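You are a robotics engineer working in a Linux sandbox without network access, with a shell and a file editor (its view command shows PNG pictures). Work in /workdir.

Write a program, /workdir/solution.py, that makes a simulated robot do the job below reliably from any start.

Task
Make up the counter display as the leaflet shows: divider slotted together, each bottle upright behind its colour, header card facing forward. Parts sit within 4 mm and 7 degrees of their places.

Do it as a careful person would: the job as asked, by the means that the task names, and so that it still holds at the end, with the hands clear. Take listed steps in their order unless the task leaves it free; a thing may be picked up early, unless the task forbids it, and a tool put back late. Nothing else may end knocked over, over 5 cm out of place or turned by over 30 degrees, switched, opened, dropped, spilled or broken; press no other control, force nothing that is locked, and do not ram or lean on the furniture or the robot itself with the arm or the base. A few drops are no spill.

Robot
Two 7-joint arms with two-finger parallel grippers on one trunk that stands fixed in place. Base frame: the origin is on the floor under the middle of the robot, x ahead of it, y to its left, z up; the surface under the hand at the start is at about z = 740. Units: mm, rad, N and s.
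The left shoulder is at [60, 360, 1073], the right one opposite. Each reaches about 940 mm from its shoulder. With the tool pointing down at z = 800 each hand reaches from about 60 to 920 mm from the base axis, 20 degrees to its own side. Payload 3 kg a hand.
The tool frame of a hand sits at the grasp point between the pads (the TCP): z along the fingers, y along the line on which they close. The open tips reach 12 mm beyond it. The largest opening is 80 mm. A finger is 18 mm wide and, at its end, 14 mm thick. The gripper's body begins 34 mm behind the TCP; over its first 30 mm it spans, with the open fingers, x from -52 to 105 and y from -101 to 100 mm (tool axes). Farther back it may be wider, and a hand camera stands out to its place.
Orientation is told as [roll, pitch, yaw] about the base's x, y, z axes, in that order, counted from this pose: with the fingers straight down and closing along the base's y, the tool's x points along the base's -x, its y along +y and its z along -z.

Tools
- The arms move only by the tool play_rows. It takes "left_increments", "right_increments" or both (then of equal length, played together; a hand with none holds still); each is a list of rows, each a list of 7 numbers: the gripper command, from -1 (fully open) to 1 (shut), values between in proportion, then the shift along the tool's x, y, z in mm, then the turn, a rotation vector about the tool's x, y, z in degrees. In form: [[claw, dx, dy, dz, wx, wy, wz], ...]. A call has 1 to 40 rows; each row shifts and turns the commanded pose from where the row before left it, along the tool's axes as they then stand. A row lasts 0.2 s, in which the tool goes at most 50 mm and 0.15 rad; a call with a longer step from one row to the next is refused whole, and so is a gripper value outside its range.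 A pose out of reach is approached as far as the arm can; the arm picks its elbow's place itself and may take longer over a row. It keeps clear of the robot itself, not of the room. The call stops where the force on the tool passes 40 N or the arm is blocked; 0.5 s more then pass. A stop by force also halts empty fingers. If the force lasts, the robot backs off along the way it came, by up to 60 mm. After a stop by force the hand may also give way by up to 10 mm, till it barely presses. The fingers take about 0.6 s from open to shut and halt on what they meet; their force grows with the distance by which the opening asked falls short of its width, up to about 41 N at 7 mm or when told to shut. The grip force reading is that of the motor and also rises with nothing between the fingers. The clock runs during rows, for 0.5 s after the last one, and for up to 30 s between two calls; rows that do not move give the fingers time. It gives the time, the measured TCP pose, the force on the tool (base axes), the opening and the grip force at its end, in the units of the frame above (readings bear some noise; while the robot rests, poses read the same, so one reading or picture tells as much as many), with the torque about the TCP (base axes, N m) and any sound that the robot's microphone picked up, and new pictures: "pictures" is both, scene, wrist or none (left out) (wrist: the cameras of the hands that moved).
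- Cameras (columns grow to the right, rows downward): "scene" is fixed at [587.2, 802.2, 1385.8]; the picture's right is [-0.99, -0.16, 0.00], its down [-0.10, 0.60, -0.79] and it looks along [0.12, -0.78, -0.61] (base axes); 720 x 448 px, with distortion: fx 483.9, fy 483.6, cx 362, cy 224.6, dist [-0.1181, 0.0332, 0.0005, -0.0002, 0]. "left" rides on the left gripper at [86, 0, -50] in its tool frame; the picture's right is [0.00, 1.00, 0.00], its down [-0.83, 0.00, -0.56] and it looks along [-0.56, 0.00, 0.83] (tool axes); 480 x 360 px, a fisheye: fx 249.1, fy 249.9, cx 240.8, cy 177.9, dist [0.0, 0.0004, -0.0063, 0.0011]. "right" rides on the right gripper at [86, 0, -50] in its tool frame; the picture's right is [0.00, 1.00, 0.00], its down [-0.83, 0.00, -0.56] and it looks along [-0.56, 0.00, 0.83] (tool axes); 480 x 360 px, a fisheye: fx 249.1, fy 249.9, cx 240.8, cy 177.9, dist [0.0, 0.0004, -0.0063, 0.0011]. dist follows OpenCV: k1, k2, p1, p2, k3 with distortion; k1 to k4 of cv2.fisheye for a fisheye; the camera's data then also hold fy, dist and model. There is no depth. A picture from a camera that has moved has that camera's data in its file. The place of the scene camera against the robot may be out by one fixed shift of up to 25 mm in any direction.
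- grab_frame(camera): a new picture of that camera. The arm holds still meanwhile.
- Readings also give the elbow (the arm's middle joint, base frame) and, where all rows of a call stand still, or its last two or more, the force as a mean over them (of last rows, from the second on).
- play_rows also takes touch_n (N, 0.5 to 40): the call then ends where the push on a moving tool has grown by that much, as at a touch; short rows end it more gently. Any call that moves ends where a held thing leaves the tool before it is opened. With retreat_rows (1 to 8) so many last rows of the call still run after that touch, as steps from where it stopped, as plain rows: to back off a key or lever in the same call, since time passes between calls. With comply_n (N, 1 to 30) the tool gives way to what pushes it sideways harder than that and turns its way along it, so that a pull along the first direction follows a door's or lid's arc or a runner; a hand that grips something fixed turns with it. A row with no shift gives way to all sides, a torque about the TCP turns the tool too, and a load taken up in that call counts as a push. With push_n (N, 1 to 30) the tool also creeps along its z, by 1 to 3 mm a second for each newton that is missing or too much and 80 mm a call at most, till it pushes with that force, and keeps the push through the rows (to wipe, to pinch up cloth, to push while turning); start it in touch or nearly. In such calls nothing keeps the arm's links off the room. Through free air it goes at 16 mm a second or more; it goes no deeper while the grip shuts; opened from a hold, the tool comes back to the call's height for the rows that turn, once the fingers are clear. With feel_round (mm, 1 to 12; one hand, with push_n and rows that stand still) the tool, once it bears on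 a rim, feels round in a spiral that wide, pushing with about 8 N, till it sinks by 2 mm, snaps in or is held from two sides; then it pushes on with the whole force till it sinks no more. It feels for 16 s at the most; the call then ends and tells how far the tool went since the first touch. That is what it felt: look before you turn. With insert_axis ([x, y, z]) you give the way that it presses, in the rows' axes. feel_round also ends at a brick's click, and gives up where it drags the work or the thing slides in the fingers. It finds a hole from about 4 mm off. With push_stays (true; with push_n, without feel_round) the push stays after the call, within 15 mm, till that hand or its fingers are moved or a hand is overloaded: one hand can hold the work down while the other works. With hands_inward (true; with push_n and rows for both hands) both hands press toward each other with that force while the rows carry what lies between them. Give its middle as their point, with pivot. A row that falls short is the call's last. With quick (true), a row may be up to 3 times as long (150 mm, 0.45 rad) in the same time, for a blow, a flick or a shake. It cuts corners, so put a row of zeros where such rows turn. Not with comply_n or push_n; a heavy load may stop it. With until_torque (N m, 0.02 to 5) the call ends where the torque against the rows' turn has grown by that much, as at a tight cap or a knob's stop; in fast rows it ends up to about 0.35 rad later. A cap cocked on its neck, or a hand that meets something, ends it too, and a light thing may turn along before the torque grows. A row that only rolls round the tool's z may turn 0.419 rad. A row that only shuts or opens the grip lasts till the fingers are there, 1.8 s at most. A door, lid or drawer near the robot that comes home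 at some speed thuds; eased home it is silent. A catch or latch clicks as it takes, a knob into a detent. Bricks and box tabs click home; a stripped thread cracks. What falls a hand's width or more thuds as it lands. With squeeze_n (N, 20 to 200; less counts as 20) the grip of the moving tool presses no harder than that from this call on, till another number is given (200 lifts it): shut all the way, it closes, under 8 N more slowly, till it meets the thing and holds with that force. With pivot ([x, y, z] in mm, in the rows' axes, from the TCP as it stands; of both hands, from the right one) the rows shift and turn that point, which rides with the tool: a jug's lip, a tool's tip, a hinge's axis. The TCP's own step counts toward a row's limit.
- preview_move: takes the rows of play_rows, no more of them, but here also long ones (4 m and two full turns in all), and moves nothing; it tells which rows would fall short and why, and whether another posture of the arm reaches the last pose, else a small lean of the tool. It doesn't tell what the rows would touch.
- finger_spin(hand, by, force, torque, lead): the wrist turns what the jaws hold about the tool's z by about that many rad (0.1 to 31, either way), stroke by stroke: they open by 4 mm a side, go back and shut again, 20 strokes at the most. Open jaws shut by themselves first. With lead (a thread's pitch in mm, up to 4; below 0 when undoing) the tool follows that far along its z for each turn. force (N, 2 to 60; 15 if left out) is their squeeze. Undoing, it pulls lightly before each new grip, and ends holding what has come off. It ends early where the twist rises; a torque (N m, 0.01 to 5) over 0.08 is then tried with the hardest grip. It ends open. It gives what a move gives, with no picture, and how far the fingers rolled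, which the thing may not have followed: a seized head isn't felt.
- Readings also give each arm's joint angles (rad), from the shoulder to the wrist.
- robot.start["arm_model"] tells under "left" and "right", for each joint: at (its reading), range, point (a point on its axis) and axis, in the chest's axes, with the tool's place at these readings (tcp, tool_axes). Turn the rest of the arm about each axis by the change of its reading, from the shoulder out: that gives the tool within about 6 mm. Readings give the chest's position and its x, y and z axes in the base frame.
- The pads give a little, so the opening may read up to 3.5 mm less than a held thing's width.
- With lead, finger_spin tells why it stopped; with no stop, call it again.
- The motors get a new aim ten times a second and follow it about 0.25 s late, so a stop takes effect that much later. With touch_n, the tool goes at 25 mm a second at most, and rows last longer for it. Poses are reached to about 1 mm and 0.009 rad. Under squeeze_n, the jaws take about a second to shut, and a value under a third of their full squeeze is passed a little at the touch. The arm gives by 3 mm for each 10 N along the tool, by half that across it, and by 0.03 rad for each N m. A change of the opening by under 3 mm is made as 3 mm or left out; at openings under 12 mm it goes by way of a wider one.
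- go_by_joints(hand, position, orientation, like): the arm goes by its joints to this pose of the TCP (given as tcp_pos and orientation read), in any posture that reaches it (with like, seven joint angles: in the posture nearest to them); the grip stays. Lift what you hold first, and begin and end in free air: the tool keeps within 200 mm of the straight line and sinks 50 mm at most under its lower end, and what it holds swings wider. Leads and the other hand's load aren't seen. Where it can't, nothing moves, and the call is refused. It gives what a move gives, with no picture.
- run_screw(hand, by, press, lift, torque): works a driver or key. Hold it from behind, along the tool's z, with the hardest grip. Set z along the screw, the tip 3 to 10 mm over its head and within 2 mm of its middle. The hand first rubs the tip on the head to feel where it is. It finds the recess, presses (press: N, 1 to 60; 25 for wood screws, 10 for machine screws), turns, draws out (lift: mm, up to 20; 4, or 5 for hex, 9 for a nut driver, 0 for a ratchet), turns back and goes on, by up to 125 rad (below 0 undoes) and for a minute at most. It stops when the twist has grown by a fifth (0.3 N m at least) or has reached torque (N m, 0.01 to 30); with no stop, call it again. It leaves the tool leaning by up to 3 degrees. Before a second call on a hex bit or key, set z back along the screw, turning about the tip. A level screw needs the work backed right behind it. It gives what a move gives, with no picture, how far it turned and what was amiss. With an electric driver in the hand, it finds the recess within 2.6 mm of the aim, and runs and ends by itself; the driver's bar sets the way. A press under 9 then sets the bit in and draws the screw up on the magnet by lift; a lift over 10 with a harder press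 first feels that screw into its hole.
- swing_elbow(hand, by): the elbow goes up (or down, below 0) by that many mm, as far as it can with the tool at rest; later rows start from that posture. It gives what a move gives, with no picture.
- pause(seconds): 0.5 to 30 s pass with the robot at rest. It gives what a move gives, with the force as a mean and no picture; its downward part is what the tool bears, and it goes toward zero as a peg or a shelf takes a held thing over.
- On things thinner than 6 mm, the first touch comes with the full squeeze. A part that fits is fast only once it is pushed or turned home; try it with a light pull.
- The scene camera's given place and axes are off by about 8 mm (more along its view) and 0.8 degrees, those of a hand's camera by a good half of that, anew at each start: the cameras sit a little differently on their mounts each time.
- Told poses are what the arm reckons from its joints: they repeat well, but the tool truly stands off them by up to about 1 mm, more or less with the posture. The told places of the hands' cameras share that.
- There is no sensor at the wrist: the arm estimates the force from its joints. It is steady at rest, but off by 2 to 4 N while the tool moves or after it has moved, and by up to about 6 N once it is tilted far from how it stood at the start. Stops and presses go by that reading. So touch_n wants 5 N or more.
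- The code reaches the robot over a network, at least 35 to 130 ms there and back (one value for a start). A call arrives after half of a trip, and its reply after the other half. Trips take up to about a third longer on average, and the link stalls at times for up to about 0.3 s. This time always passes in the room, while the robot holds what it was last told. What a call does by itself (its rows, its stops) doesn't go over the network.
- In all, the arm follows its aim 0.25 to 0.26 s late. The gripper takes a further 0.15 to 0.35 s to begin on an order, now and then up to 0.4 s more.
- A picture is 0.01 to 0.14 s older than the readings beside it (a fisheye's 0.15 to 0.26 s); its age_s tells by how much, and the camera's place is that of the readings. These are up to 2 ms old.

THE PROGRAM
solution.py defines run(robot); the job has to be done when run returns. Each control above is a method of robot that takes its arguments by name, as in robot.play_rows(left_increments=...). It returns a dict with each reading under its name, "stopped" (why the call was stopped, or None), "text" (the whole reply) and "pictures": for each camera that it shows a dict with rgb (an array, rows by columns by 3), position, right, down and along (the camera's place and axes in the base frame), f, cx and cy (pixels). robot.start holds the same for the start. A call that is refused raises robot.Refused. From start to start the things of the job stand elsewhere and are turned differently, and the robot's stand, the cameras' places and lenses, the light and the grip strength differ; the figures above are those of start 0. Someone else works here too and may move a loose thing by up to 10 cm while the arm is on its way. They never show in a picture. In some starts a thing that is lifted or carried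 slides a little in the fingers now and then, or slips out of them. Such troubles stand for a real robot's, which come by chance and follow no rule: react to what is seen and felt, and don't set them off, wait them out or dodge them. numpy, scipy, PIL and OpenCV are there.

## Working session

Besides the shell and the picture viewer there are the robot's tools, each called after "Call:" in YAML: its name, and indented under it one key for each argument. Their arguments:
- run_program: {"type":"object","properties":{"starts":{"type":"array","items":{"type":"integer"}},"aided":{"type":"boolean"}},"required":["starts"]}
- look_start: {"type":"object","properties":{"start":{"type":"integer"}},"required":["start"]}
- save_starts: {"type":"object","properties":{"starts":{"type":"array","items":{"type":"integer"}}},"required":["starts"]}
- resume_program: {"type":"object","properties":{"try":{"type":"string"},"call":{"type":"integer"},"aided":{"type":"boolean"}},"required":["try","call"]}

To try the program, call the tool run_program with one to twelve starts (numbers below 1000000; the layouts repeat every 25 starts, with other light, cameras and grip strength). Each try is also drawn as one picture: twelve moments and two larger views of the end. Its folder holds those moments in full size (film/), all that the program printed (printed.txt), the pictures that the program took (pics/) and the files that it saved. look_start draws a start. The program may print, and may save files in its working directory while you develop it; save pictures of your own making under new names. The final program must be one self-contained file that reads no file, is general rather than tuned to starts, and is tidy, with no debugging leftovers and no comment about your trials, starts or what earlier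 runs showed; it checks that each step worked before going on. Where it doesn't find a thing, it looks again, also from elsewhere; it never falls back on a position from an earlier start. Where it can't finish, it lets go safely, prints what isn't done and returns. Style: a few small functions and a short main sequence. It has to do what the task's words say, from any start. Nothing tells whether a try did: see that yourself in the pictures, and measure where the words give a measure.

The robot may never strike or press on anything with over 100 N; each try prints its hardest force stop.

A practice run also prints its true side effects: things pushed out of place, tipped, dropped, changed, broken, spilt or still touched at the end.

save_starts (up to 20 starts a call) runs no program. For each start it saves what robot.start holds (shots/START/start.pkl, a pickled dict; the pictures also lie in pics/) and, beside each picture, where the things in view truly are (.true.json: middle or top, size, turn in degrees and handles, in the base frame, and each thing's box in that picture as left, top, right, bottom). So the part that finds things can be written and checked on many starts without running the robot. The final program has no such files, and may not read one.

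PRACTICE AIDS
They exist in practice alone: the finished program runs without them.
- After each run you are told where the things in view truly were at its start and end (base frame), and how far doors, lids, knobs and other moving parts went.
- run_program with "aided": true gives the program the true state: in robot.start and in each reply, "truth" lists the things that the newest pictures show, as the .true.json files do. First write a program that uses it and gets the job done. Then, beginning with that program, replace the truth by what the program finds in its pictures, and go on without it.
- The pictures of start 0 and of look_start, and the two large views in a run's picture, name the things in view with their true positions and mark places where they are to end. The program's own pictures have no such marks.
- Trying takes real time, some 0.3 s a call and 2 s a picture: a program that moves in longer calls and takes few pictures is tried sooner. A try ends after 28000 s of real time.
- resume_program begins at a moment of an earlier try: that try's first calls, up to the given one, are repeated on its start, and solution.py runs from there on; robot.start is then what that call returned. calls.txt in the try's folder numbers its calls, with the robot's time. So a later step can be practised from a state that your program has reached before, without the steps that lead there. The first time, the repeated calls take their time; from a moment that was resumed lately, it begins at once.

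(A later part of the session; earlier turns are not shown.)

```bash
cd /workdir; ./lg 017_start0 | grep -v -e ' confirm' -e find_bottle -e 'in_hand' | cut -c1-110 | head -90; ./lg 017_start1 | cut -c1-130
```

```text
26 stand [710.0 350.0 740.0 0.0 0.0 -76.0] 0.74
26 box [810.0 120.0 740.0 0.0 0.0 -12.0] 0.65
42 ways [0.97 0.95 0.98 0.97 0.86 0.74 0.68 0.32]
42 mount [3.3 -0.3 -1.1 0.4 -1.1 1.0] box [808.8 110.9 740.0 0.0 0.0 -14.1] 0.22
59 ways [0.89 0.98 0.90 0.93 0.67 0.77 0.68 0.78]
59 mount [0.4 -1.2 4.4 -0.3 -0.4 0.1] box [809.6 113.1 740.0 0.0 0.0 -12.4] 0.23
59 bottles pink 0.65 blue 0.63 purple 0.62 orange 0.57 white 0.56 pink 0.53 blue 0.52 white 0.49 orange 0.46 o
62 search stand [713.6 345.4 -76.1] 0.94
62 plan -30.00 [-150.0 -30.0] 0.00
88 labels [22.9 6.9 1.3 4.2 21.6 27.1 -10.9 -20.2]
88 (pink white orange blue)
93 find_card header [0.4 109.4 8.0 1.2 0.0 0.0] 0.98
110 find_card long strip [0.4 54.9 8.0 0.1 0.0 -0.0] 0.92
129 seated [1.8 -0.3 -0.5 -0.0 -0.1 0.1]
135 tilt -0.35 0.69
137 tilt -0.22 0.69
139 tilt -0.22 0.69
147 find_card long strip [0.3 -3.7 4.0 0.0 0.0 179.9] 0.88
152 find_card short strip 1 [-0.0 -110.4 8.0 -0.1 0.0 0.0] 0.91
171 seated [1.1 -0.7 0.1 -0.4 0.1 0.0]
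180 find_card short strip 1 [1.1 -3.9 4.0 0.0 0.0 91.5] 0.76
185 find_card short strip 2 [-0.4 -56.0 8.0 -0.7 0.0 -0.0] 0.92
204 seated [1.7 -0.6 -0.1 0.0 0.1 0.1]
213 find_card short strip 2 [-44.9 -3.6 4.0 0.0 0.0 91.9] 0.71
218 find_card short strip 3 [0.9 -0.0 8.0 0.3 0.0 -0.0] 0.93
237 seated [0.8 0.1 0.1 -0.2 0.1 -0.1]
246 find_card short strip 3 [45.4 -3.6 4.0 0.0 0.0 90.0] 0.80
253    at [621.6 -311.5] 0.79
253 bottle grip [621.6 -311.5 833.5 0.0 0.0 4.9] 0.00
256    at [621.6 -311.3] 0.83
269 seated [0.7 -0.4 0.0 -0.3 -0.0 0.1]
277    at [587.6 -137.4] 0.77
277 bottle grip [587.6 -137.4 833.5 0.0 0.0 22.9] 0.00
280    at [587.3 -137.4] 0.74
293 seated [0.4 0.2 0.4 -0.1 -0.2 0.1]
301    at [732.9 -135.8] 0.85
301 bottle grip [732.9 -135.8 833.5 0.0 0.0 18.4] 0.00
304    at [732.8 -136.0] 0.88
317 seated [0.6 0.2 0.1 0.1 -0.1 -0.3]
325    at [738.7 -294.9] 0.83
325 bottle grip [738.7 -294.9 833.5 0.0 0.0 -24.5] 0.00
330    at [739.1 -295.2] 0.79
343 seated [0.2 0.1 0.1 0.1 0.0 -0.0]
351    at [903.2 -304.0] 0.85
351 bottle grip [903.2 -304.0 835.9 0.0 20.0 -176.2] 0.00
357    at [903.3 -301.7] 0.66
372    at [834.9 -295.1] 0.82
372 bottle grip [834.9 -295.1 833.5 0.0 0.0 4.8] 0.00
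375    at [834.9 -295.2] 0.80
388 seated [0.1 -0.4 -0.4 -0.3 0.1 -0.1]
396    at [888.2 -103.9] 0.75
396 bottle grip [888.2 -103.9 836.4 0.0 30.0 -177.8] 0.00
402    at [889.2 -101.2] 0.74
417    at [803.8 -113.9] 0.75
417 bottle grip [803.8 -113.9 833.5 0.0 0.0 18.3] 0.00
420    at [803.9 -114.2] 0.71
433 seated [0.4 -0.2 -0.2 -0.1 -0.0 0.2]
441    at [859.6 -213.4] 0.88
441 bottle grip [859.6 -213.4 834.9 0.0 10.0 -169.6] 0.00
447    at [859.4 -212.3] 0.80
462    at [835.3 -236.2] 0.85
462 bottle grip [835.3 -236.2 833.5 0.0 0.0 9.1] 0.00
465    at [835.4 -236.2] 0.81
478 seated [0.1 -1.1 -0.4 -0.3 0.1 -0.1]
486    at [668.8 -41.3] 0.83
486 bottle grip [668.8 -41.3 833.5 0.0 0.0 27.6] 0.00
489    at [669.0 -41.2] 0.82
502 seated [0.0 0.3 0.4 0.1 0.0 0.0]
509 find_card header [-80.1 109.5 5.1 -1.7 -3.3 0.0] 0.98
528 seated [-0.7 0.3 -0.3 0.2 -0.0 -0.1]
536 find_card header [-1.4 44.8 4.0 0.0 0.0 -0.0] 0.90
537 DONE
537 cpu 36.39
26 stand [720.0 240.0 740.0 0.0 0.0 -72.0] 0.68
26 box [795.0 80.0 740.0 0.0 0.0 -20.0] 0.65
42 ways [0.98 0.95 0.83 0.52 0.92 0.73 0.72 0.64]
42 mount [13.4 22.3 2.7 2.2 -9.1 13.2] box [810.4 48.6 740.0 0.0 0.0 -35.2] 2.62
59 ways [0.17 0.34 0.29 0.40 0.21 0.58 0.19 0.21]
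59 mount [26.3 27.3 5.3 1.7 -12.1 19.1] box [804.7 46.8 740.0 0.0 0.0 -54.7] 4.85
59 bottles white 0.32 white 0.31 white 0.28 white 0.28 orange 0.28 white 0.25 blue 0.25
62 search stand [726.2 245.7 -97.5] 0.87
62 Traceback (most recent call last):
  File "solution.py", line 1220, in run
    _run(_REC)
    ~~~~^^^^^^
  File "solution.py", line 1154, in run
    survey(left, right, scene)
    ~~~~~~^^^^^^^^^^^^^^^^^^^^
  File "solution.py", line 777, in survey
    scene.spots = grid(*(np.arange(low, high, 15) for low, high in zip(positions.min(0), positions.max(0))))
                                                                       ~~~~~~~~~~~~~^^^
    return umr_minimum(a, axis, None, out, keepdims, initial, where)
ValueError: zero-size array to reduction operation minimum which has no identity

62 cpu 16.12
```

View /workdir/runs/017_start0/film.png

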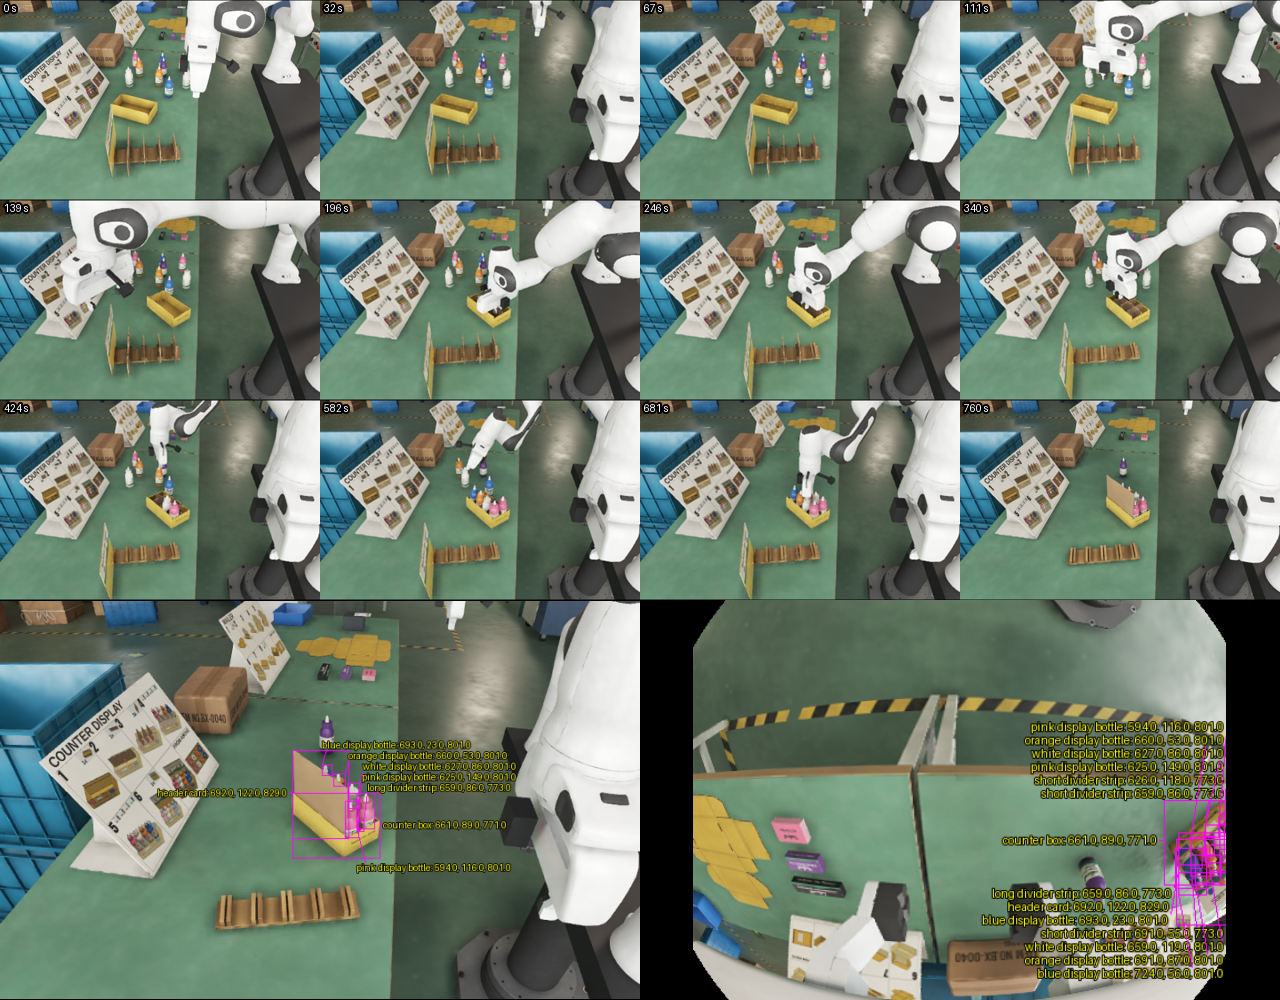

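```bash
cd /workdir && wc -l src/*.py && cat src/p1_geom.py src/p2_shapes.py
```

```text
  146 src/p1_geom.py
   65 src/p2_shapes.py
  220 src/p3_vision.py
  131 src/p4_arm.py
  152 src/p5_plan.py
  187 src/p6_find.py
  265 src/p7_job.py
 1166 total
"""Makes up the counter display: divider, bottles behind their colours, header card.

Lengths are in mm and angles in degrees. Poses are 4 x 4 matrices. A hand's frame sits at its TCP
with z up along the wrist, y along the closing line and the camera on its -x side. A thing's frame
sits at the middle of its underside, with x along its length and its front toward -y.
"""
import itertools

import cv2
import numpy as np
from scipy.ndimage import uniform_filter1d
from scipy.optimize import least_squares
from scipy.spatial.transform import Rotation

TABLE = 740.0
X, Y, Z, ROLL, PITCH, YAW = range(6)
ON_TABLE = (X, Y, YAW)


# ---------------------------------------------------------------- geometry

def pose(x=0.0, y=0.0, z=0.0, roll=0.0, pitch=0.0, yaw=0.0):
    matrix = np.eye(4)
    matrix[:3, :3] = Rotation.from_euler('xyz', [roll, pitch, yaw], degrees=True).as_matrix()
    matrix[:3, 3] = x, y, z
    return matrix


def numbers(matrix):
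    """The arguments of pose() that give this matrix."""
    return np.r_[matrix[:3, 3], Rotation.from_matrix(matrix[:3, :3]).as_euler('xyz', degrees=True)]


def inverse(matrix):
    return np.linalg.inv(matrix)


def apply(matrix, points):
    return np.asarray(points, float) @ matrix[:3, :3].T + matrix[:3, 3]


def wrap(angle):
    return (angle + 180) % 360 - 180


def grid(*axes):
    return np.stack(np.meshgrid(*axes, indexing='ij'), -1).reshape(-1, len(axes)).astype(float)


def ring(radius, height, count=12):
    angles = np.arange(count) * 2 * np.pi / count
    return np.c_[radius * np.cos(angles), radius * np.sin(angles), np.full(count, height)]


class Blocks:
    """A rigid shape made of blocks, each given as (x0, x1, y0, y1, z0, z1)."""

    def __init__(self, *blocks):
        limits = np.array(blocks, float).reshape(-1, 3, 2)
        self.low, self.high = limits.min(2), limits.max(2)
        self.points, self.tangents = self._edges()
        self.half_length = self.high[:, 0].max()

    def _edges(self, spacing=2.5):
        points, tangents = [], []
        for low, high, axis in ((*block, axis) for block in zip(self.low, self.high) for axis in range(3)):
            count = max(int((high[axis] - low[axis]) / spacing), 3)
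            along = low[axis] + (np.arange(count) + 0.5) * (high[axis] - low[axis]) / count
            across = [k for k in range(3) if k != axis]
            nudges = np.insert(grid([-0.1, 0.1], [-0.1, 0.1]), axis, 0, 1)
            for corner in grid(*zip(low[across], high[across])):
                line = np.insert(np.tile(corner, (count, 1)), axis, along, 1)
                is_crease = sum(self.depth(line + nudge) > 0 for nudge in nudges) % 2 == 1
                points.append(line[is_crease])
                tangents.append(np.tile(np.eye(3)[axis], (is_crease.sum(), 1)))
        return np.concatenate(points), np.concatenate(tangents)

    def depth(self, points):
        """How far each point lies inside the shape (below 0: outside)."""
        return np.minimum(points[..., None, :] - self.low, self.high - points[..., None, :]).min(-1).max(-1)

    def hides(self, eye, points, margin=-0.1):
        rays = (points - eye)[:, None, :] + 1e-9
        first, second = (self.low - margin - eye) / rays, (self.high + margin - eye) / rays
        enter, leave = np.minimum(first, second).max(2), np.maximum(first, second).min(2)
        return ((enter < leave) & (enter < 1) & (leave > 0)).any(1)

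    def outline(self, eye):
        seen = ~self.hides(eye, self.points)
        return self.points[seen], self.tangents[seen]


class Lathe:
    """A round shape given by its profile of (radius, height) and the circles that show on it."""

    def __init__(self, profile, circles):
        self.profile = np.array(profile, float)
        self.circles = circles
        self.points = np.concatenate([ring(radius, height, 8) for radius, height in self.profile])

    def hides(self, eye, points, margin=-0.3):
        heights = np.arange(0.5, self.profile[-1, 1], 1.5)
        radii = np.interp(heights, self.profile[:, 1], self.profile[:, 0]) + margin
        rays = points - eye
        share = (heights - eye[2]) / (rays[:, 2:] + 1e-9)
        off_axis = np.hypot(eye[0] + share * rays[:, :1], eye[1] + share * rays[:, 1:2])
        return ((off_axis < radii) & (share > 0) & (share < 1)).any(1)

    def outline(self, eye):
        points, tangents = [], []
        bearing, distance = np.arctan2(eye[1], eye[0]), np.hypot(eye[0], eye[1])
        for (r0, z0), (r1, z1) in zip(self.profile, self.profile[1:]):
            share = np.arange(1, z1 - z0 - 0.5, 1.5)[:, None] / max(z1 - z0, 1)
            cosine = (r0 + (r1 - r0) / max(z1 - z0, 1) * (eye[2] - z0)) / distance
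            for side in (-1, 1) if abs(cosine) < 1 else ():
                angle = bearing + side * np.arccos(cosine)
                foot, top = (np.array([r * np.cos(angle), r * np.sin(angle), z]) for r, z in ((r0, z0), (r1, z1)))
                points.append(foot + share * (top - foot))
                tangents.append(np.tile((top - foot) / np.linalg.norm(top - foot), (len(share), 1)))
        for radius, height in self.circles:
            circle = ring(radius, height, int(4 * radius))
            points.append(circle)
            tangents.append(np.cross([0, 0, 1 / radius], circle))
        points, tangents = np.concatenate(points), np.concatenate(tangents)
        seen = ~self.hides(eye, points)
        return points[seen], tangents[seen]


class Group:
    """Several (shape, pose) pairs that move as one."""

    def __init__(self, *things):
        self.things = [(shape, place, inverse(place)) for shape, place in things]
        self.points = np.concatenate([apply(place, shape.points) for shape, place in things])

    def hides(self, eye, points, *margin):
        return np.any([shape.hides(apply(back, eye), apply(back, points), *margin) for shape, _, back in self.things], 0)

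    def outline(self, eye):
        outlines = [(place, *shape.outline(apply(back, eye))) for shape, place, back in self.things]
        points = np.concatenate([apply(place, points) for place, points, _ in outlines])
        tangents = np.concatenate([tangents @ place[:3, :3].T for place, _, tangents in outlines])
        seen = ~self.hides(eye, points)
        return points[seen], tangents[seen]


# ---------------------------------------------------------------- the things and the hand

BOX = Blocks((-92.5, 92.5, -50.5, 50.5, 0, 4), (-92.5, 92.5, -50.5, -47.5, 0, 50), (-92.5, 92.5, 40.5, 43.5, 0, 50),
             (-92.5, -89.5, -50.5, 50.5, 0, 50), (89.5, 92.5, -50.5, 50.5, 0, 50), (-89.5, 89.5, 47.5, 50.5, 0, 62))
FLOOR, RIM, MIDLINE, PITCH_OF_CELLS, POCKET = 4.0, 50.0, -3.5, 45.3, 45.5
COLUMNS = PITCH_OF_CELLS * np.array([-1.5, -0.5, 0.5, 1.5])
ROWS = MIDLINE + 22.75, MIDLINE - 22.75

SLOTS = -110, -55, 0, 55, 110
STAND = Blocks((-30, 30, -130, 130, 0, 8),
               *((-30, 30, y + side * 1.8, y + side * 9.5, 8, 24) for y in SLOTS for side in (-1, 1)))
SHORT = Blocks((-43, 43, -1.5, 1.5, 29, 58), (-43, -2, -1.5, 1.5, 0, 58), (2, 43, -1.5, 1.5, 0, 58))
LONG = Blocks((-88.5, 88.5, -1.5, 1.5, 0, 29),
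              *((x0, x1, -1.5, 1.5, 0, 58) for x0, x1 in ((-88.5, -47.3), (-43.3, -2), (2, 43.3), (47.3, 88.5))))
HEADER = Blocks((-88.5, 88.5, -1.5, 1.5, 0, 170))
BOTTLE = Lathe([(18, 0), (20, 3), (20, 71), (18.5, 77), (14.4, 81.5), (14.4, 97), (5.8, 97.1), (2.3, 114)],
               [(19.5, 2.5), (20.2, 20.7), (20.2, 56.7), (14.4, 97), (5.8, 97.2), (2.3, 114)])
COLOURS = 'pink', 'white', 'orange', 'blue'
BOTTLE_COLOURS = *COLOURS, 'purple'

# Where each part stands in the stand, where it belongs in the box, and where the hand holds it.
CARDS = {'short strip 1': SHORT, 'short strip 2': SHORT, 'short strip 3': SHORT, 'long strip': LONG, 'header': HEADER}
PLACES = {'long strip': pose(0, MIDLINE, FLOOR), 'header': pose(0, POCKET, FLOOR),
          'short strip 1': pose(0, MIDLINE, FLOOR, yaw=90),
          'short strip 2': pose(-PITCH_OF_CELLS, MIDLINE, FLOOR, yaw=90),
          'short strip 3': pose(PITCH_OF_CELLS, MIDLINE, FLOOR, yaw=90)}
GRIPS = {SHORT: pose(21, 0, 47), LONG: pose(56, 0, 47), HEADER: pose(-40, 0, 155), BOTTLE: pose(0, 0, 93.5)}

# The header stands too close behind the long strip for the hand. Slid aside, it rests with one corner on the table.
HEADER_ASIDE = pose(-30, SLOTS[4], 8, pitch=-3.3) @ pose(-50)

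# The room that a hand needs on its way down, and the room that the box needs while it is slid.
HAND_ROOM = Blocks((-32, 32, -112, 112, 31, 400), (-44, 44, -112, 112, 42, 400), (0, 63, -34, 34, 42, 400),
                   (-116, 0, -31, 31, 30, 400), (-19, 19, -48, 48, -14, 400))
BOX_ROOM = Blocks((-104, 104, -62, 62, -200, 400))


def hand_in_view(gap):
    """What a hand's own camera sees of it at this opening: the palm and the fingers."""
    half = gap / 2
    fingers = [(-width, width, side * half, side * (half + thick), low, high) for side in (-1, 1)
               for width, thick, low, high in ((10, 16, -12, 8), (11, 22, 8, 16), (12, 30, 16, 34))]
    return Blocks((-20, 20, -101, 101, 34, 105), *fingers)


def border(half_length, half_width, height):
    return np.r_[grid(np.arange(-half_length, half_length + 1, 8), [-half_width, half_width], [height]),
                 grid([-half_length, half_length], np.arange(-half_width, half_width + 1, 8), [height])]


# Colour patterns: (colour, weight, points at one height). The box's yellow counts as orange.
BOX_PATTERN = [*(('orange', 0.5, grid(np.arange(-84, 85, 8), np.arange(-42, 43, 7), [z])) for z in (5, 45)),
               *(('orange', -0.5, border(104, 62, z)) for z in (5, 45))]
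STAND_PATTERN = [('brown', 0.5, grid(np.arange(-24, 25, 8), np.arange(-124, 101, 8), [5])),
                 ('brown', -0.5, border(42, 142, 5)),
                 ('brown', 0.2, grid(np.arange(-36, 37, 8), SLOTS[:3], [55])),
                 ('brown', 0.15, grid(np.arange(-80, 81, 8), SLOTS[3:4], [55])),
                 ('orange', 0.15, grid(np.arange(-80, 81, 8), SLOTS[4:], [75]))]


def bottle_pattern(colour):
    return [(colour, 0.5, ring(13, 66)), (colour, 0.4, ring(9, 88)), ('white', 0.1, ring(2, 104)),
            (colour, -0.6, ring(30, 66, 24)), (colour, -0.6, ring(24, 104, 24))]
```

```bash
cd /workdir && cat src/p3_vision.py src/p4_arm.py
```

```text
# ---------------------------------------------------------------- seeing

HUES = {'table': (-0.095, 0.02), 'white': (0.0, 0.015), 'brown': (0.075, 0.115), 'orange': (0.09, 0.215),
        'pink': (0.13, 0.02), 'purple': (0.10, -0.11), 'blue': (-0.13, -0.18)}


def hue_of(rgb):
    red, green, blue = np.moveaxis(rgb, -1, 0)
    return np.stack([red - green, (red + green) / 2 - blue], -1) / (red + green + blue + 20)[..., None]


class View:
    """A picture of a hand's fisheye camera, with the camera's corrected pose."""

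    def __init__(self, picture, mount, blockers):
        self.lens = picture
        self.told = np.eye(4)
        self.told[:3] = np.transpose([picture[key] for key in ('right', 'down', 'along', 'position')])
        self.camera = self.told @ mount
        self.blockers = blockers
        self.rgb = picture['rgb'].astype(np.float32)
        self.smooth = cv2.GaussianBlur(self.rgb, (0, 0), 0.6)
        hues = hue_of(self.smooth)
        self.warmth = np.tanh((hues @ np.float32([1.5, 1]) - 0.04) / 0.2)
        nearest = np.linalg.norm(hues[:, :, None] - np.float32(list(HUES.values())), axis=3).argmin(2)
        self.masks = {name: np.float32(nearest == index) for index, name in enumerate(HUES)}
        self.masks['card'] = self.masks['brown'] + self.masks['orange']
        self.masks['white'] *= self.smooth.mean(2) > 0.75 * np.median(self.smooth)

    def project(self, points, camera=None):
        x, y, z = apply(inverse(self.camera if camera is None else camera), points).T
        radius = np.hypot(x, y) + 1e-9
        angle = np.arctan2(radius, z)
        scale = angle * np.polyval([*self.lens['dist'][::-1], 1], np.minimum(angle, 1.3) ** 2) / radius
        return np.c_[self.lens['cx'] + self.lens['f'] * x * scale, self.lens['cy'] + self.lens['fy'] * y * scale]

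    def sees(self, points, blockers=()):
        pixels = self.project(points)
        rows, columns = self.rgb.shape[:2]
        seen = ((pixels > 4) & (pixels < (columns - 5, rows - 5))).all(1)
        seen &= np.linalg.norm(pixels - (columns / 2, rows / 2), axis=1) < 0.53 * columns
        for shape, place in (*self.blockers, *blockers):
            local = inverse(place)
            seen[seen] = ~shape.hides(apply(local, self.camera[:3, 3]), apply(local, points[seen]), 0.7)
        return seen

    def erase(self, shape, place):
        """Takes a thing that has been found out of the colour masks, so that it isn't taken for another."""
        hull = cv2.convexHull(np.int32(self.project(apply(place, shape.points)).clip(-999, 999)))
        for mask in self.masks.values():
            cv2.fillConvexPoly(mask, hull, 0)
            cv2.polylines(mask, [hull], True, 0, 5)
        self.blockers.append((shape, place))

    def outline(self, shape, place, blockers=()):
        """The points of the shape's edges that this view shows and their directions, in the shape's frame."""
        points, tangents = shape.outline(apply(inverse(place), self.camera[:3, 3]))
        seen = self.sees(apply(place, points), blockers)
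        return points[seen], tangents[seen]


def sample(image, pixels):
    pixels = pixels.astype(np.float32)
    return cv2.remap(image, pixels[..., 0], pixels[..., 1], cv2.INTER_LINEAR, borderMode=cv2.BORDER_REPLICATE)


def silhouette(view, shape, place, points, tangents):
    """Those edge points that have the shape on one side only, directed so that it is always the same side."""
    eye = apply(inverse(place), view.camera[:3, 3])
    side = np.cross(tangents, points - eye)
    side *= 0.5 / (np.linalg.norm(side, axis=1, keepdims=True) + 1e-9)
    left, right = (shape.hides(eye, eye + 9 * (points + sign * side - eye)) for sign in (1, -1))
    return points[left != right], (tangents * np.where(left, -1, 1)[:, None])[left != right]


def edge_profiles(view, shape, place, free, blockers, width, by_colour):
    """Edge strength across each visible edge point, how far each free number moves it across, and its direction.

    With by_colour, only the border between a yellow or brown shape and its background counts.
    """
    points, tangents = view.outline(shape, place, blockers)
    if by_colour:
        points, tangents = silhouette(view, shape, place, points, tangents)
    if len(points) < 12:
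        return None
    pixels = view.project(apply(place, points))
    along = view.project(apply(place, points + tangents)) - pixels
    normals = along[:, ::-1] * (1, -1) / (np.linalg.norm(along, axis=1, keepdims=True) + 1e-9)
    nudges = [view.project(apply(shifted(place, [axis], 0.1), points)) for axis in free]
    slopes = np.transpose([((nudged - pixels) * normals).sum(1) / 0.1 for nudged in nudges])
    across = pixels[:, None] + np.arange(-width - 0.5, width + 0.6, 0.25)[:, None] * normals[:, None]
    if by_colour:
        warmth = sample(view.warmth, across)
        contrast = np.maximum(warmth[:, :-4] - warmth[:, 4:], 0)
    else:
        colours = sample(view.smooth, across)
        change = uniform_filter1d(colours[:, 4:] - colours[:, :-4], 3, axis=0)
        contrast = np.linalg.norm(change, axis=2) / (np.linalg.norm(colours[:, 2:-2], axis=2) + 40)
    return contrast / (contrast + 0.1), slopes, tangents


def shifted(place, axes, amounts):
    change = np.zeros(6)
    change[list(axes)] = amounts
    return place @ pose(*change)


def search_edges(view, shape, place, spans, blockers=(), by_colour=False):
    """The pose within the spans (a dict by axis) at which the shape's edges lie best on those of the picture."""
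    width = 30
    found = edge_profiles(view, shape, place, spans, blockers, width, by_colour)
    if found is None:
        return place
    strength, slopes, _ = (each[::1 + len(found[0]) // 250] for each in found)
    strength = strength - uniform_filter1d(strength, 29, axis=1)
    limits = np.array(list(spans.values()), float)
    steps = np.maximum(1 / (np.percentile(np.abs(slopes), 80, axis=0) + 1e-6), limits / 14)
    trials = grid(*(np.arange(-count, count + 1) for count in limits // steps)) * steps
    columns = np.clip(np.rint((trials @ slopes.T + width) * 4).astype(int), 0, 8 * width)
    return shifted(place, spans, trials[strength[np.arange(len(slopes)), columns].sum(1).argmax()])


def fit(view, shape, place, free, blockers=(), by_colour=False):
    """Fits the free numbers of the pose to the picture. Gives the pose and the share of edges that match."""
    for tolerance in (8, 6, 4, 2, 1) if by_colour else (1.2, 0.9, 0.7, 0.5, 0.5):
        width = int(2 + 2 * tolerance)
        found = edge_profiles(view, shape, place, free, blockers, width, by_colour)
        if found is None:
            return place, 0.0
        strength, slopes, _ = found
        offsets = np.arange(1 - 4 * width, 4 * width) / 4
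        before, here, after = strength[:, :-2], strength[:, 1:-1], strength[:, 2:]
        appeal = here * (here >= before) * (here > after) * np.exp(-0.5 * (offsets / (2 * tolerance)) ** 2)
        best = np.arange(len(here)), appeal.argmax(1)
        error = offsets[best[1]] + ((after - before) / (8 * (2 * here - before - after) + 1e-9))[best].clip(-0.2, 0.2)
        weighted = slopes.T * appeal[best] / (1 + (error / tolerance) ** 2)
        place = shifted(place, free, np.linalg.solve(weighted @ slopes + 0.02 * np.eye(len(free)), weighted @ error))
    return place, float(np.mean((np.abs(error) < 0.9) & (appeal[best] > 0.15)))


def agreement(view, shape, place, blockers):
    """How well the picture bears out a yellow or brown thing at this pose, along its worse direction (0 to 1)."""
    shares = []
    for by_colour in (False, True):
        found = edge_profiles(view, shape, place, [X], blockers, 4, by_colour)
        if found is None:
            return 0.0
        strength, _, tangents = found
        near, far = strength[:, 11:22].max(1), strength.max(1) * 0.8 if by_colour else strength[:, [10, 22]].mean(1)
        matched = near > np.maximum(far, 0.2)
        shares.append(min((matched[along].sum() + 2) / (along.sum() + 4) for along in np.abs(tangents.T[:2]) > 0.9))
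    return float(np.mean(shares))


def calibrate(views, sightings):
    """The camera's mounting error and the box's pose that best explain where each view saw the box."""
    outlines = [view.outline(BOX, seen)[0][::4] for view, seen in zip(views, sightings)]
    pixels = [view.project(apply(seen, points)) for view, seen, points in zip(views, sightings, outlines)]
    x, y, _, _, _, yaw = numbers(sightings[0])

    def misfit(guess):
        mount, box = pose(*guess[:6]), pose(*guess[6:8], TABLE, yaw=guess[8])
        errors = [view.project(apply(box, points), view.told @ mount) - target
                  for view, points, target in zip(views, outlines, pixels)]
        return np.r_[np.concatenate(errors).ravel(), guess[:3] * 0.2, guess[3:6] * 2]

    result = least_squares(misfit, [0, 0, 0, 0, 0, 0, x, y, yaw], loss='soft_l1', f_scale=0.5)
    return pose(*result.x[:6]), pose(*result.x[6:8], TABLE, yaw=result.x[8]), float(np.abs(result.fun).mean())


class Plan:
    """The colours that the views show over a patch of the table, as maps by colour and height."""

    def __init__(self, views, low, high, step):
        self.views, self.step = views, step
        self.xs, self.ys = (np.arange(a, b, step) for a, b in zip(low, high))
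        self.pixels, self.maps = {}, {}

    def layer(self, colour, height):
        shape = len(self.xs), len(self.ys)
        if height not in self.pixels:
            points = grid(self.xs, self.ys, [TABLE + height])
            self.pixels[height] = [(view.project(points).reshape(*shape, 2), view.sees(points).reshape(shape))
                                   for view in self.views]
        if (colour, height) not in self.maps:
            votes = sum(sample(view.masks[colour], pixels) * seen
                        for view, (pixels, seen) in zip(self.views, self.pixels[height]))
            voters = sum(seen for _, seen in self.pixels[height])
            self.maps[colour, height] = np.float32(votes / np.maximum(voters, min(len(self.views), 1.5)))
        return self.maps[colour, height]

    def scores(self, pattern, yaw):
        """How well the pattern, a list of (colour, weight, points at one height), fits at each place."""
        total = 0
        for colour, weight, points in pattern:
            cells = np.rint(apply(pose(yaw=yaw), points)[:, :2] / self.step).astype(int)
            half = np.abs(cells).max()
            kernel = np.zeros((2 * half + 1, 2 * half + 1), np.float32)
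            np.add.at(kernel, tuple((cells + half).T), weight / len(cells))
            total += cv2.filter2D(self.layer(colour, points[0, 2]), -1, kernel, borderType=cv2.BORDER_CONSTANT)
        margin = int(30 / self.step)
        return np.pad(total[margin:-margin, margin:-margin], margin)

    def best(self, pattern, yaws):
        """The pose on the table at which the pattern fits best, and its score."""
        scores = np.array([self.scores(pattern, yaw) for yaw in yaws])
        turn, row, column = np.unravel_index(scores.argmax(), scores.shape)
        return pose(self.xs[row], self.ys[column], TABLE, yaw=yaws[turn]), float(scores.max())

    def bottles(self, least=0.42):
        """The upright bottles on the patch as (score, colour, position), best first."""
        scores = np.array([self.scores(bottle_pattern(colour), 0) for colour in BOTTLE_COLOURS])
        found = []
        while scores.max() > least:
            kind, row, column = np.unravel_index(scores.argmax(), scores.shape)
            found.append((float(scores.max()), BOTTLE_COLOURS[kind], np.array([self.xs[row], self.ys[column]], float)))
            scores[:, np.hypot(self.xs[:, None] - self.xs[row], self.ys - self.ys[column]) < 38] = 0
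        return found


# ---------------------------------------------------------------- moving

class Unfinished(Exception):
    """A step that could not be done."""


class Setback(Exception):
    """Something that calls for another attempt at a step."""


class Arm:
    """One arm with its gripper, its camera and what it holds."""

    def __init__(self, robot, side):
        self.robot, self.side, self.other = robot, side, None
        self.outward = 1 if side == 'left' else -1
        self.shoulder = np.array([60, 360 * self.outward, 1073])
        self.aside = pose(400, 500 * self.outward, 1060)
        self.mount = np.eye(4)
        self.claw = -1.0
        self.load = self.in_hand = None
        self.read(robot.start)
        self.aim = self.pose

    def read(self, reply):
        self.pose = pose(*reply[self.side + '_tcp_pos'], *np.degrees(reply[self.side + '_orientation']))
        self.gap = reply[self.side + '_finger_gap']

    def bearing(self, hands):
        return np.degrees(np.arctan2(hands[..., 1, 3] - self.shoulder[1], hands[..., 0, 3] - self.shoulder[0]))

    def twist(self, hands):
        """How far the wrist is turned from the middle of its range at these hand poses."""
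        yaw = np.degrees(np.arctan2(-hands[..., 0, 1], hands[..., 1, 1]))
        return wrap(yaw - self.bearing(hands) + 45 * self.outward)

    def strain(self, hands):
        """How far these hand poses lie beyond the arm's comfortable reach and twist (0 where they don't)."""
        to_shoulder = self.shoulder - hands[..., :3, 3] - 207 * hands[..., :3, 2]
        axial = (to_shoulder * hands[..., :3, 2]).sum(-1)
        radial = np.sqrt((to_shoulder ** 2).sum(-1) - axial ** 2)
        return np.maximum(np.hypot(axial, radial - 88) - 700, 0) + np.maximum(np.abs(self.twist(hands)) - 155, 0)

    def within_reach(self, hand):
        """The nearest pose to this one that the arm takes comfortably."""
        hand = hand.copy()
        for _ in range(150):
            twist = self.twist(hand)
            hand[:3, :3] = pose(yaw=np.clip(twist, -154, 154) - twist)[:3, :3] @ hand[:3, :3]
            if self.strain(hand) == 0:
                break
            hand[:2, 3] += (self.shoulder[:2] - hand[:2, 3]) * 0.004
        return hand

    def way(self, start, end, step):
        """Poses from start to end, with the wrist turning the way round that its range allows."""
        first, last = (np.r_[numbers(hand)[:5], self.twist(hand) + self.bearing(hand) - 45 * self.outward]
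                       for hand in (start, end))
        count = max(np.linalg.norm((last - first)[:3]) / step, np.abs(last - first)[3:].sum() / min(8, step / 2), 1)
        return [pose(*each) for each in np.linspace(first, last, int(np.ceil(count)) + 1)[1:]]

    def move(self, *targets, step=40, **options):
        """Moves through the targets in straight lines. Tells whether it got there without a stop."""
        path = [self.aim]
        for target in targets:
            path += self.way(path[-1], target, step)
        for first in range(0, len(path) - 1, 40):
            piece, rows = path[first:first + 41], []
            for before, after in zip(piece, piece[1:]):
                change = inverse(before) @ after
                turn = Rotation.from_matrix(change[:3, :3]).as_rotvec(degrees=True)
                rows.append([self.claw, *(np.r_[change[:3, 3], turn] * (-1, 1, -1, -1, 1, -1)).tolist()])
            reply = self.robot.play_rows(**{self.side + '_increments': rows}, **options)
            self.read(reply)
            error = numbers(inverse(piece[-1]) @ self.pose)
            astray = bool(reply['stopped']) or np.abs(error * (1, 1, 1, 3, 3, 3)).max() > 3.5
            self.aim = self.pose if astray else piece[-1] @ pose(*0.25 * error)
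            log(' ', self.side[0], numbers(piece[-1]), 'e', error, 'g', self.gap, 'F', reply[self.side + '_ft_force'], reply['stopped'] or ('ASTRAY' if astray else ''))  #D
            if astray:
                return False
        return True

    def go(self, *targets, step=40):
        """A move through free air, which has to arrive."""
        if not any(self.move(*targets[-1 if attempt else 0:], step=step) for attempt in range(2)):
            raise Unfinished(f'the {self.side} arm is held up')

    def open(self, gap):
        if self.claw != 1 - gap / 40:
            self.claw = 1 - gap / 40
            self.move(self.aim)

    def rise(self, height, step=40):
        if self.aim[2, 3] < height - 2:
            self.go(self.within_reach(pose(z=height - self.aim[2, 3]) @ self.aim), step=step)

    def travel(self, target):
        """Goes up, over everything on the table, and down to the target, with the other arm out of the way."""
        if target is not self.aside:
            self.other.park()
        height = {None: 960, BOTTLE: 970, HEADER: 1035}.get(self.load, 990)
        step = 40 if self.load is None else 30
        offset = np.abs(target - self.aim)
        if offset[:2, 3].max() < 8 and offset[:3, :3].max() < 0.1:
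            return self.go(target, step=step)
        self.rise(height, step)
        above = self.within_reach(pose(z=max(height - target[2, 3], 0)) @ target)
        if self.load is None and np.abs(self.aim - above)[:3, :3].max() > 0.2:
            for leaning in [hand for hand in (self.aim, above) if hand[2, 2] < 0.998]:
                self.go(self.within_reach(pose(*leaning[:3, 3], yaw=numbers(leaning)[YAW])))
        self.go(above, step=step)
        if not np.allclose(above, target, atol=0.5):
            self.go(target, step=step)

    def park(self):
        if np.linalg.norm((self.pose - self.aside)[:3, 3]) > 10:
            self.travel(self.aside)

    def look(self):
        self.robot.pause(seconds=0.5)
        picture = self.robot.grab_frame(camera=self.side)['pictures'][self.side]
        return View(picture, self.mount, [(hand_in_view(self.gap), self.pose)])

    def carried(self):
        return [(self.load, self.pose @ self.in_hand)] if self.load else []

    def holding(self, place):
        """The hand pose at which the load has this pose."""
        return place @ inverse(self.in_hand)
```

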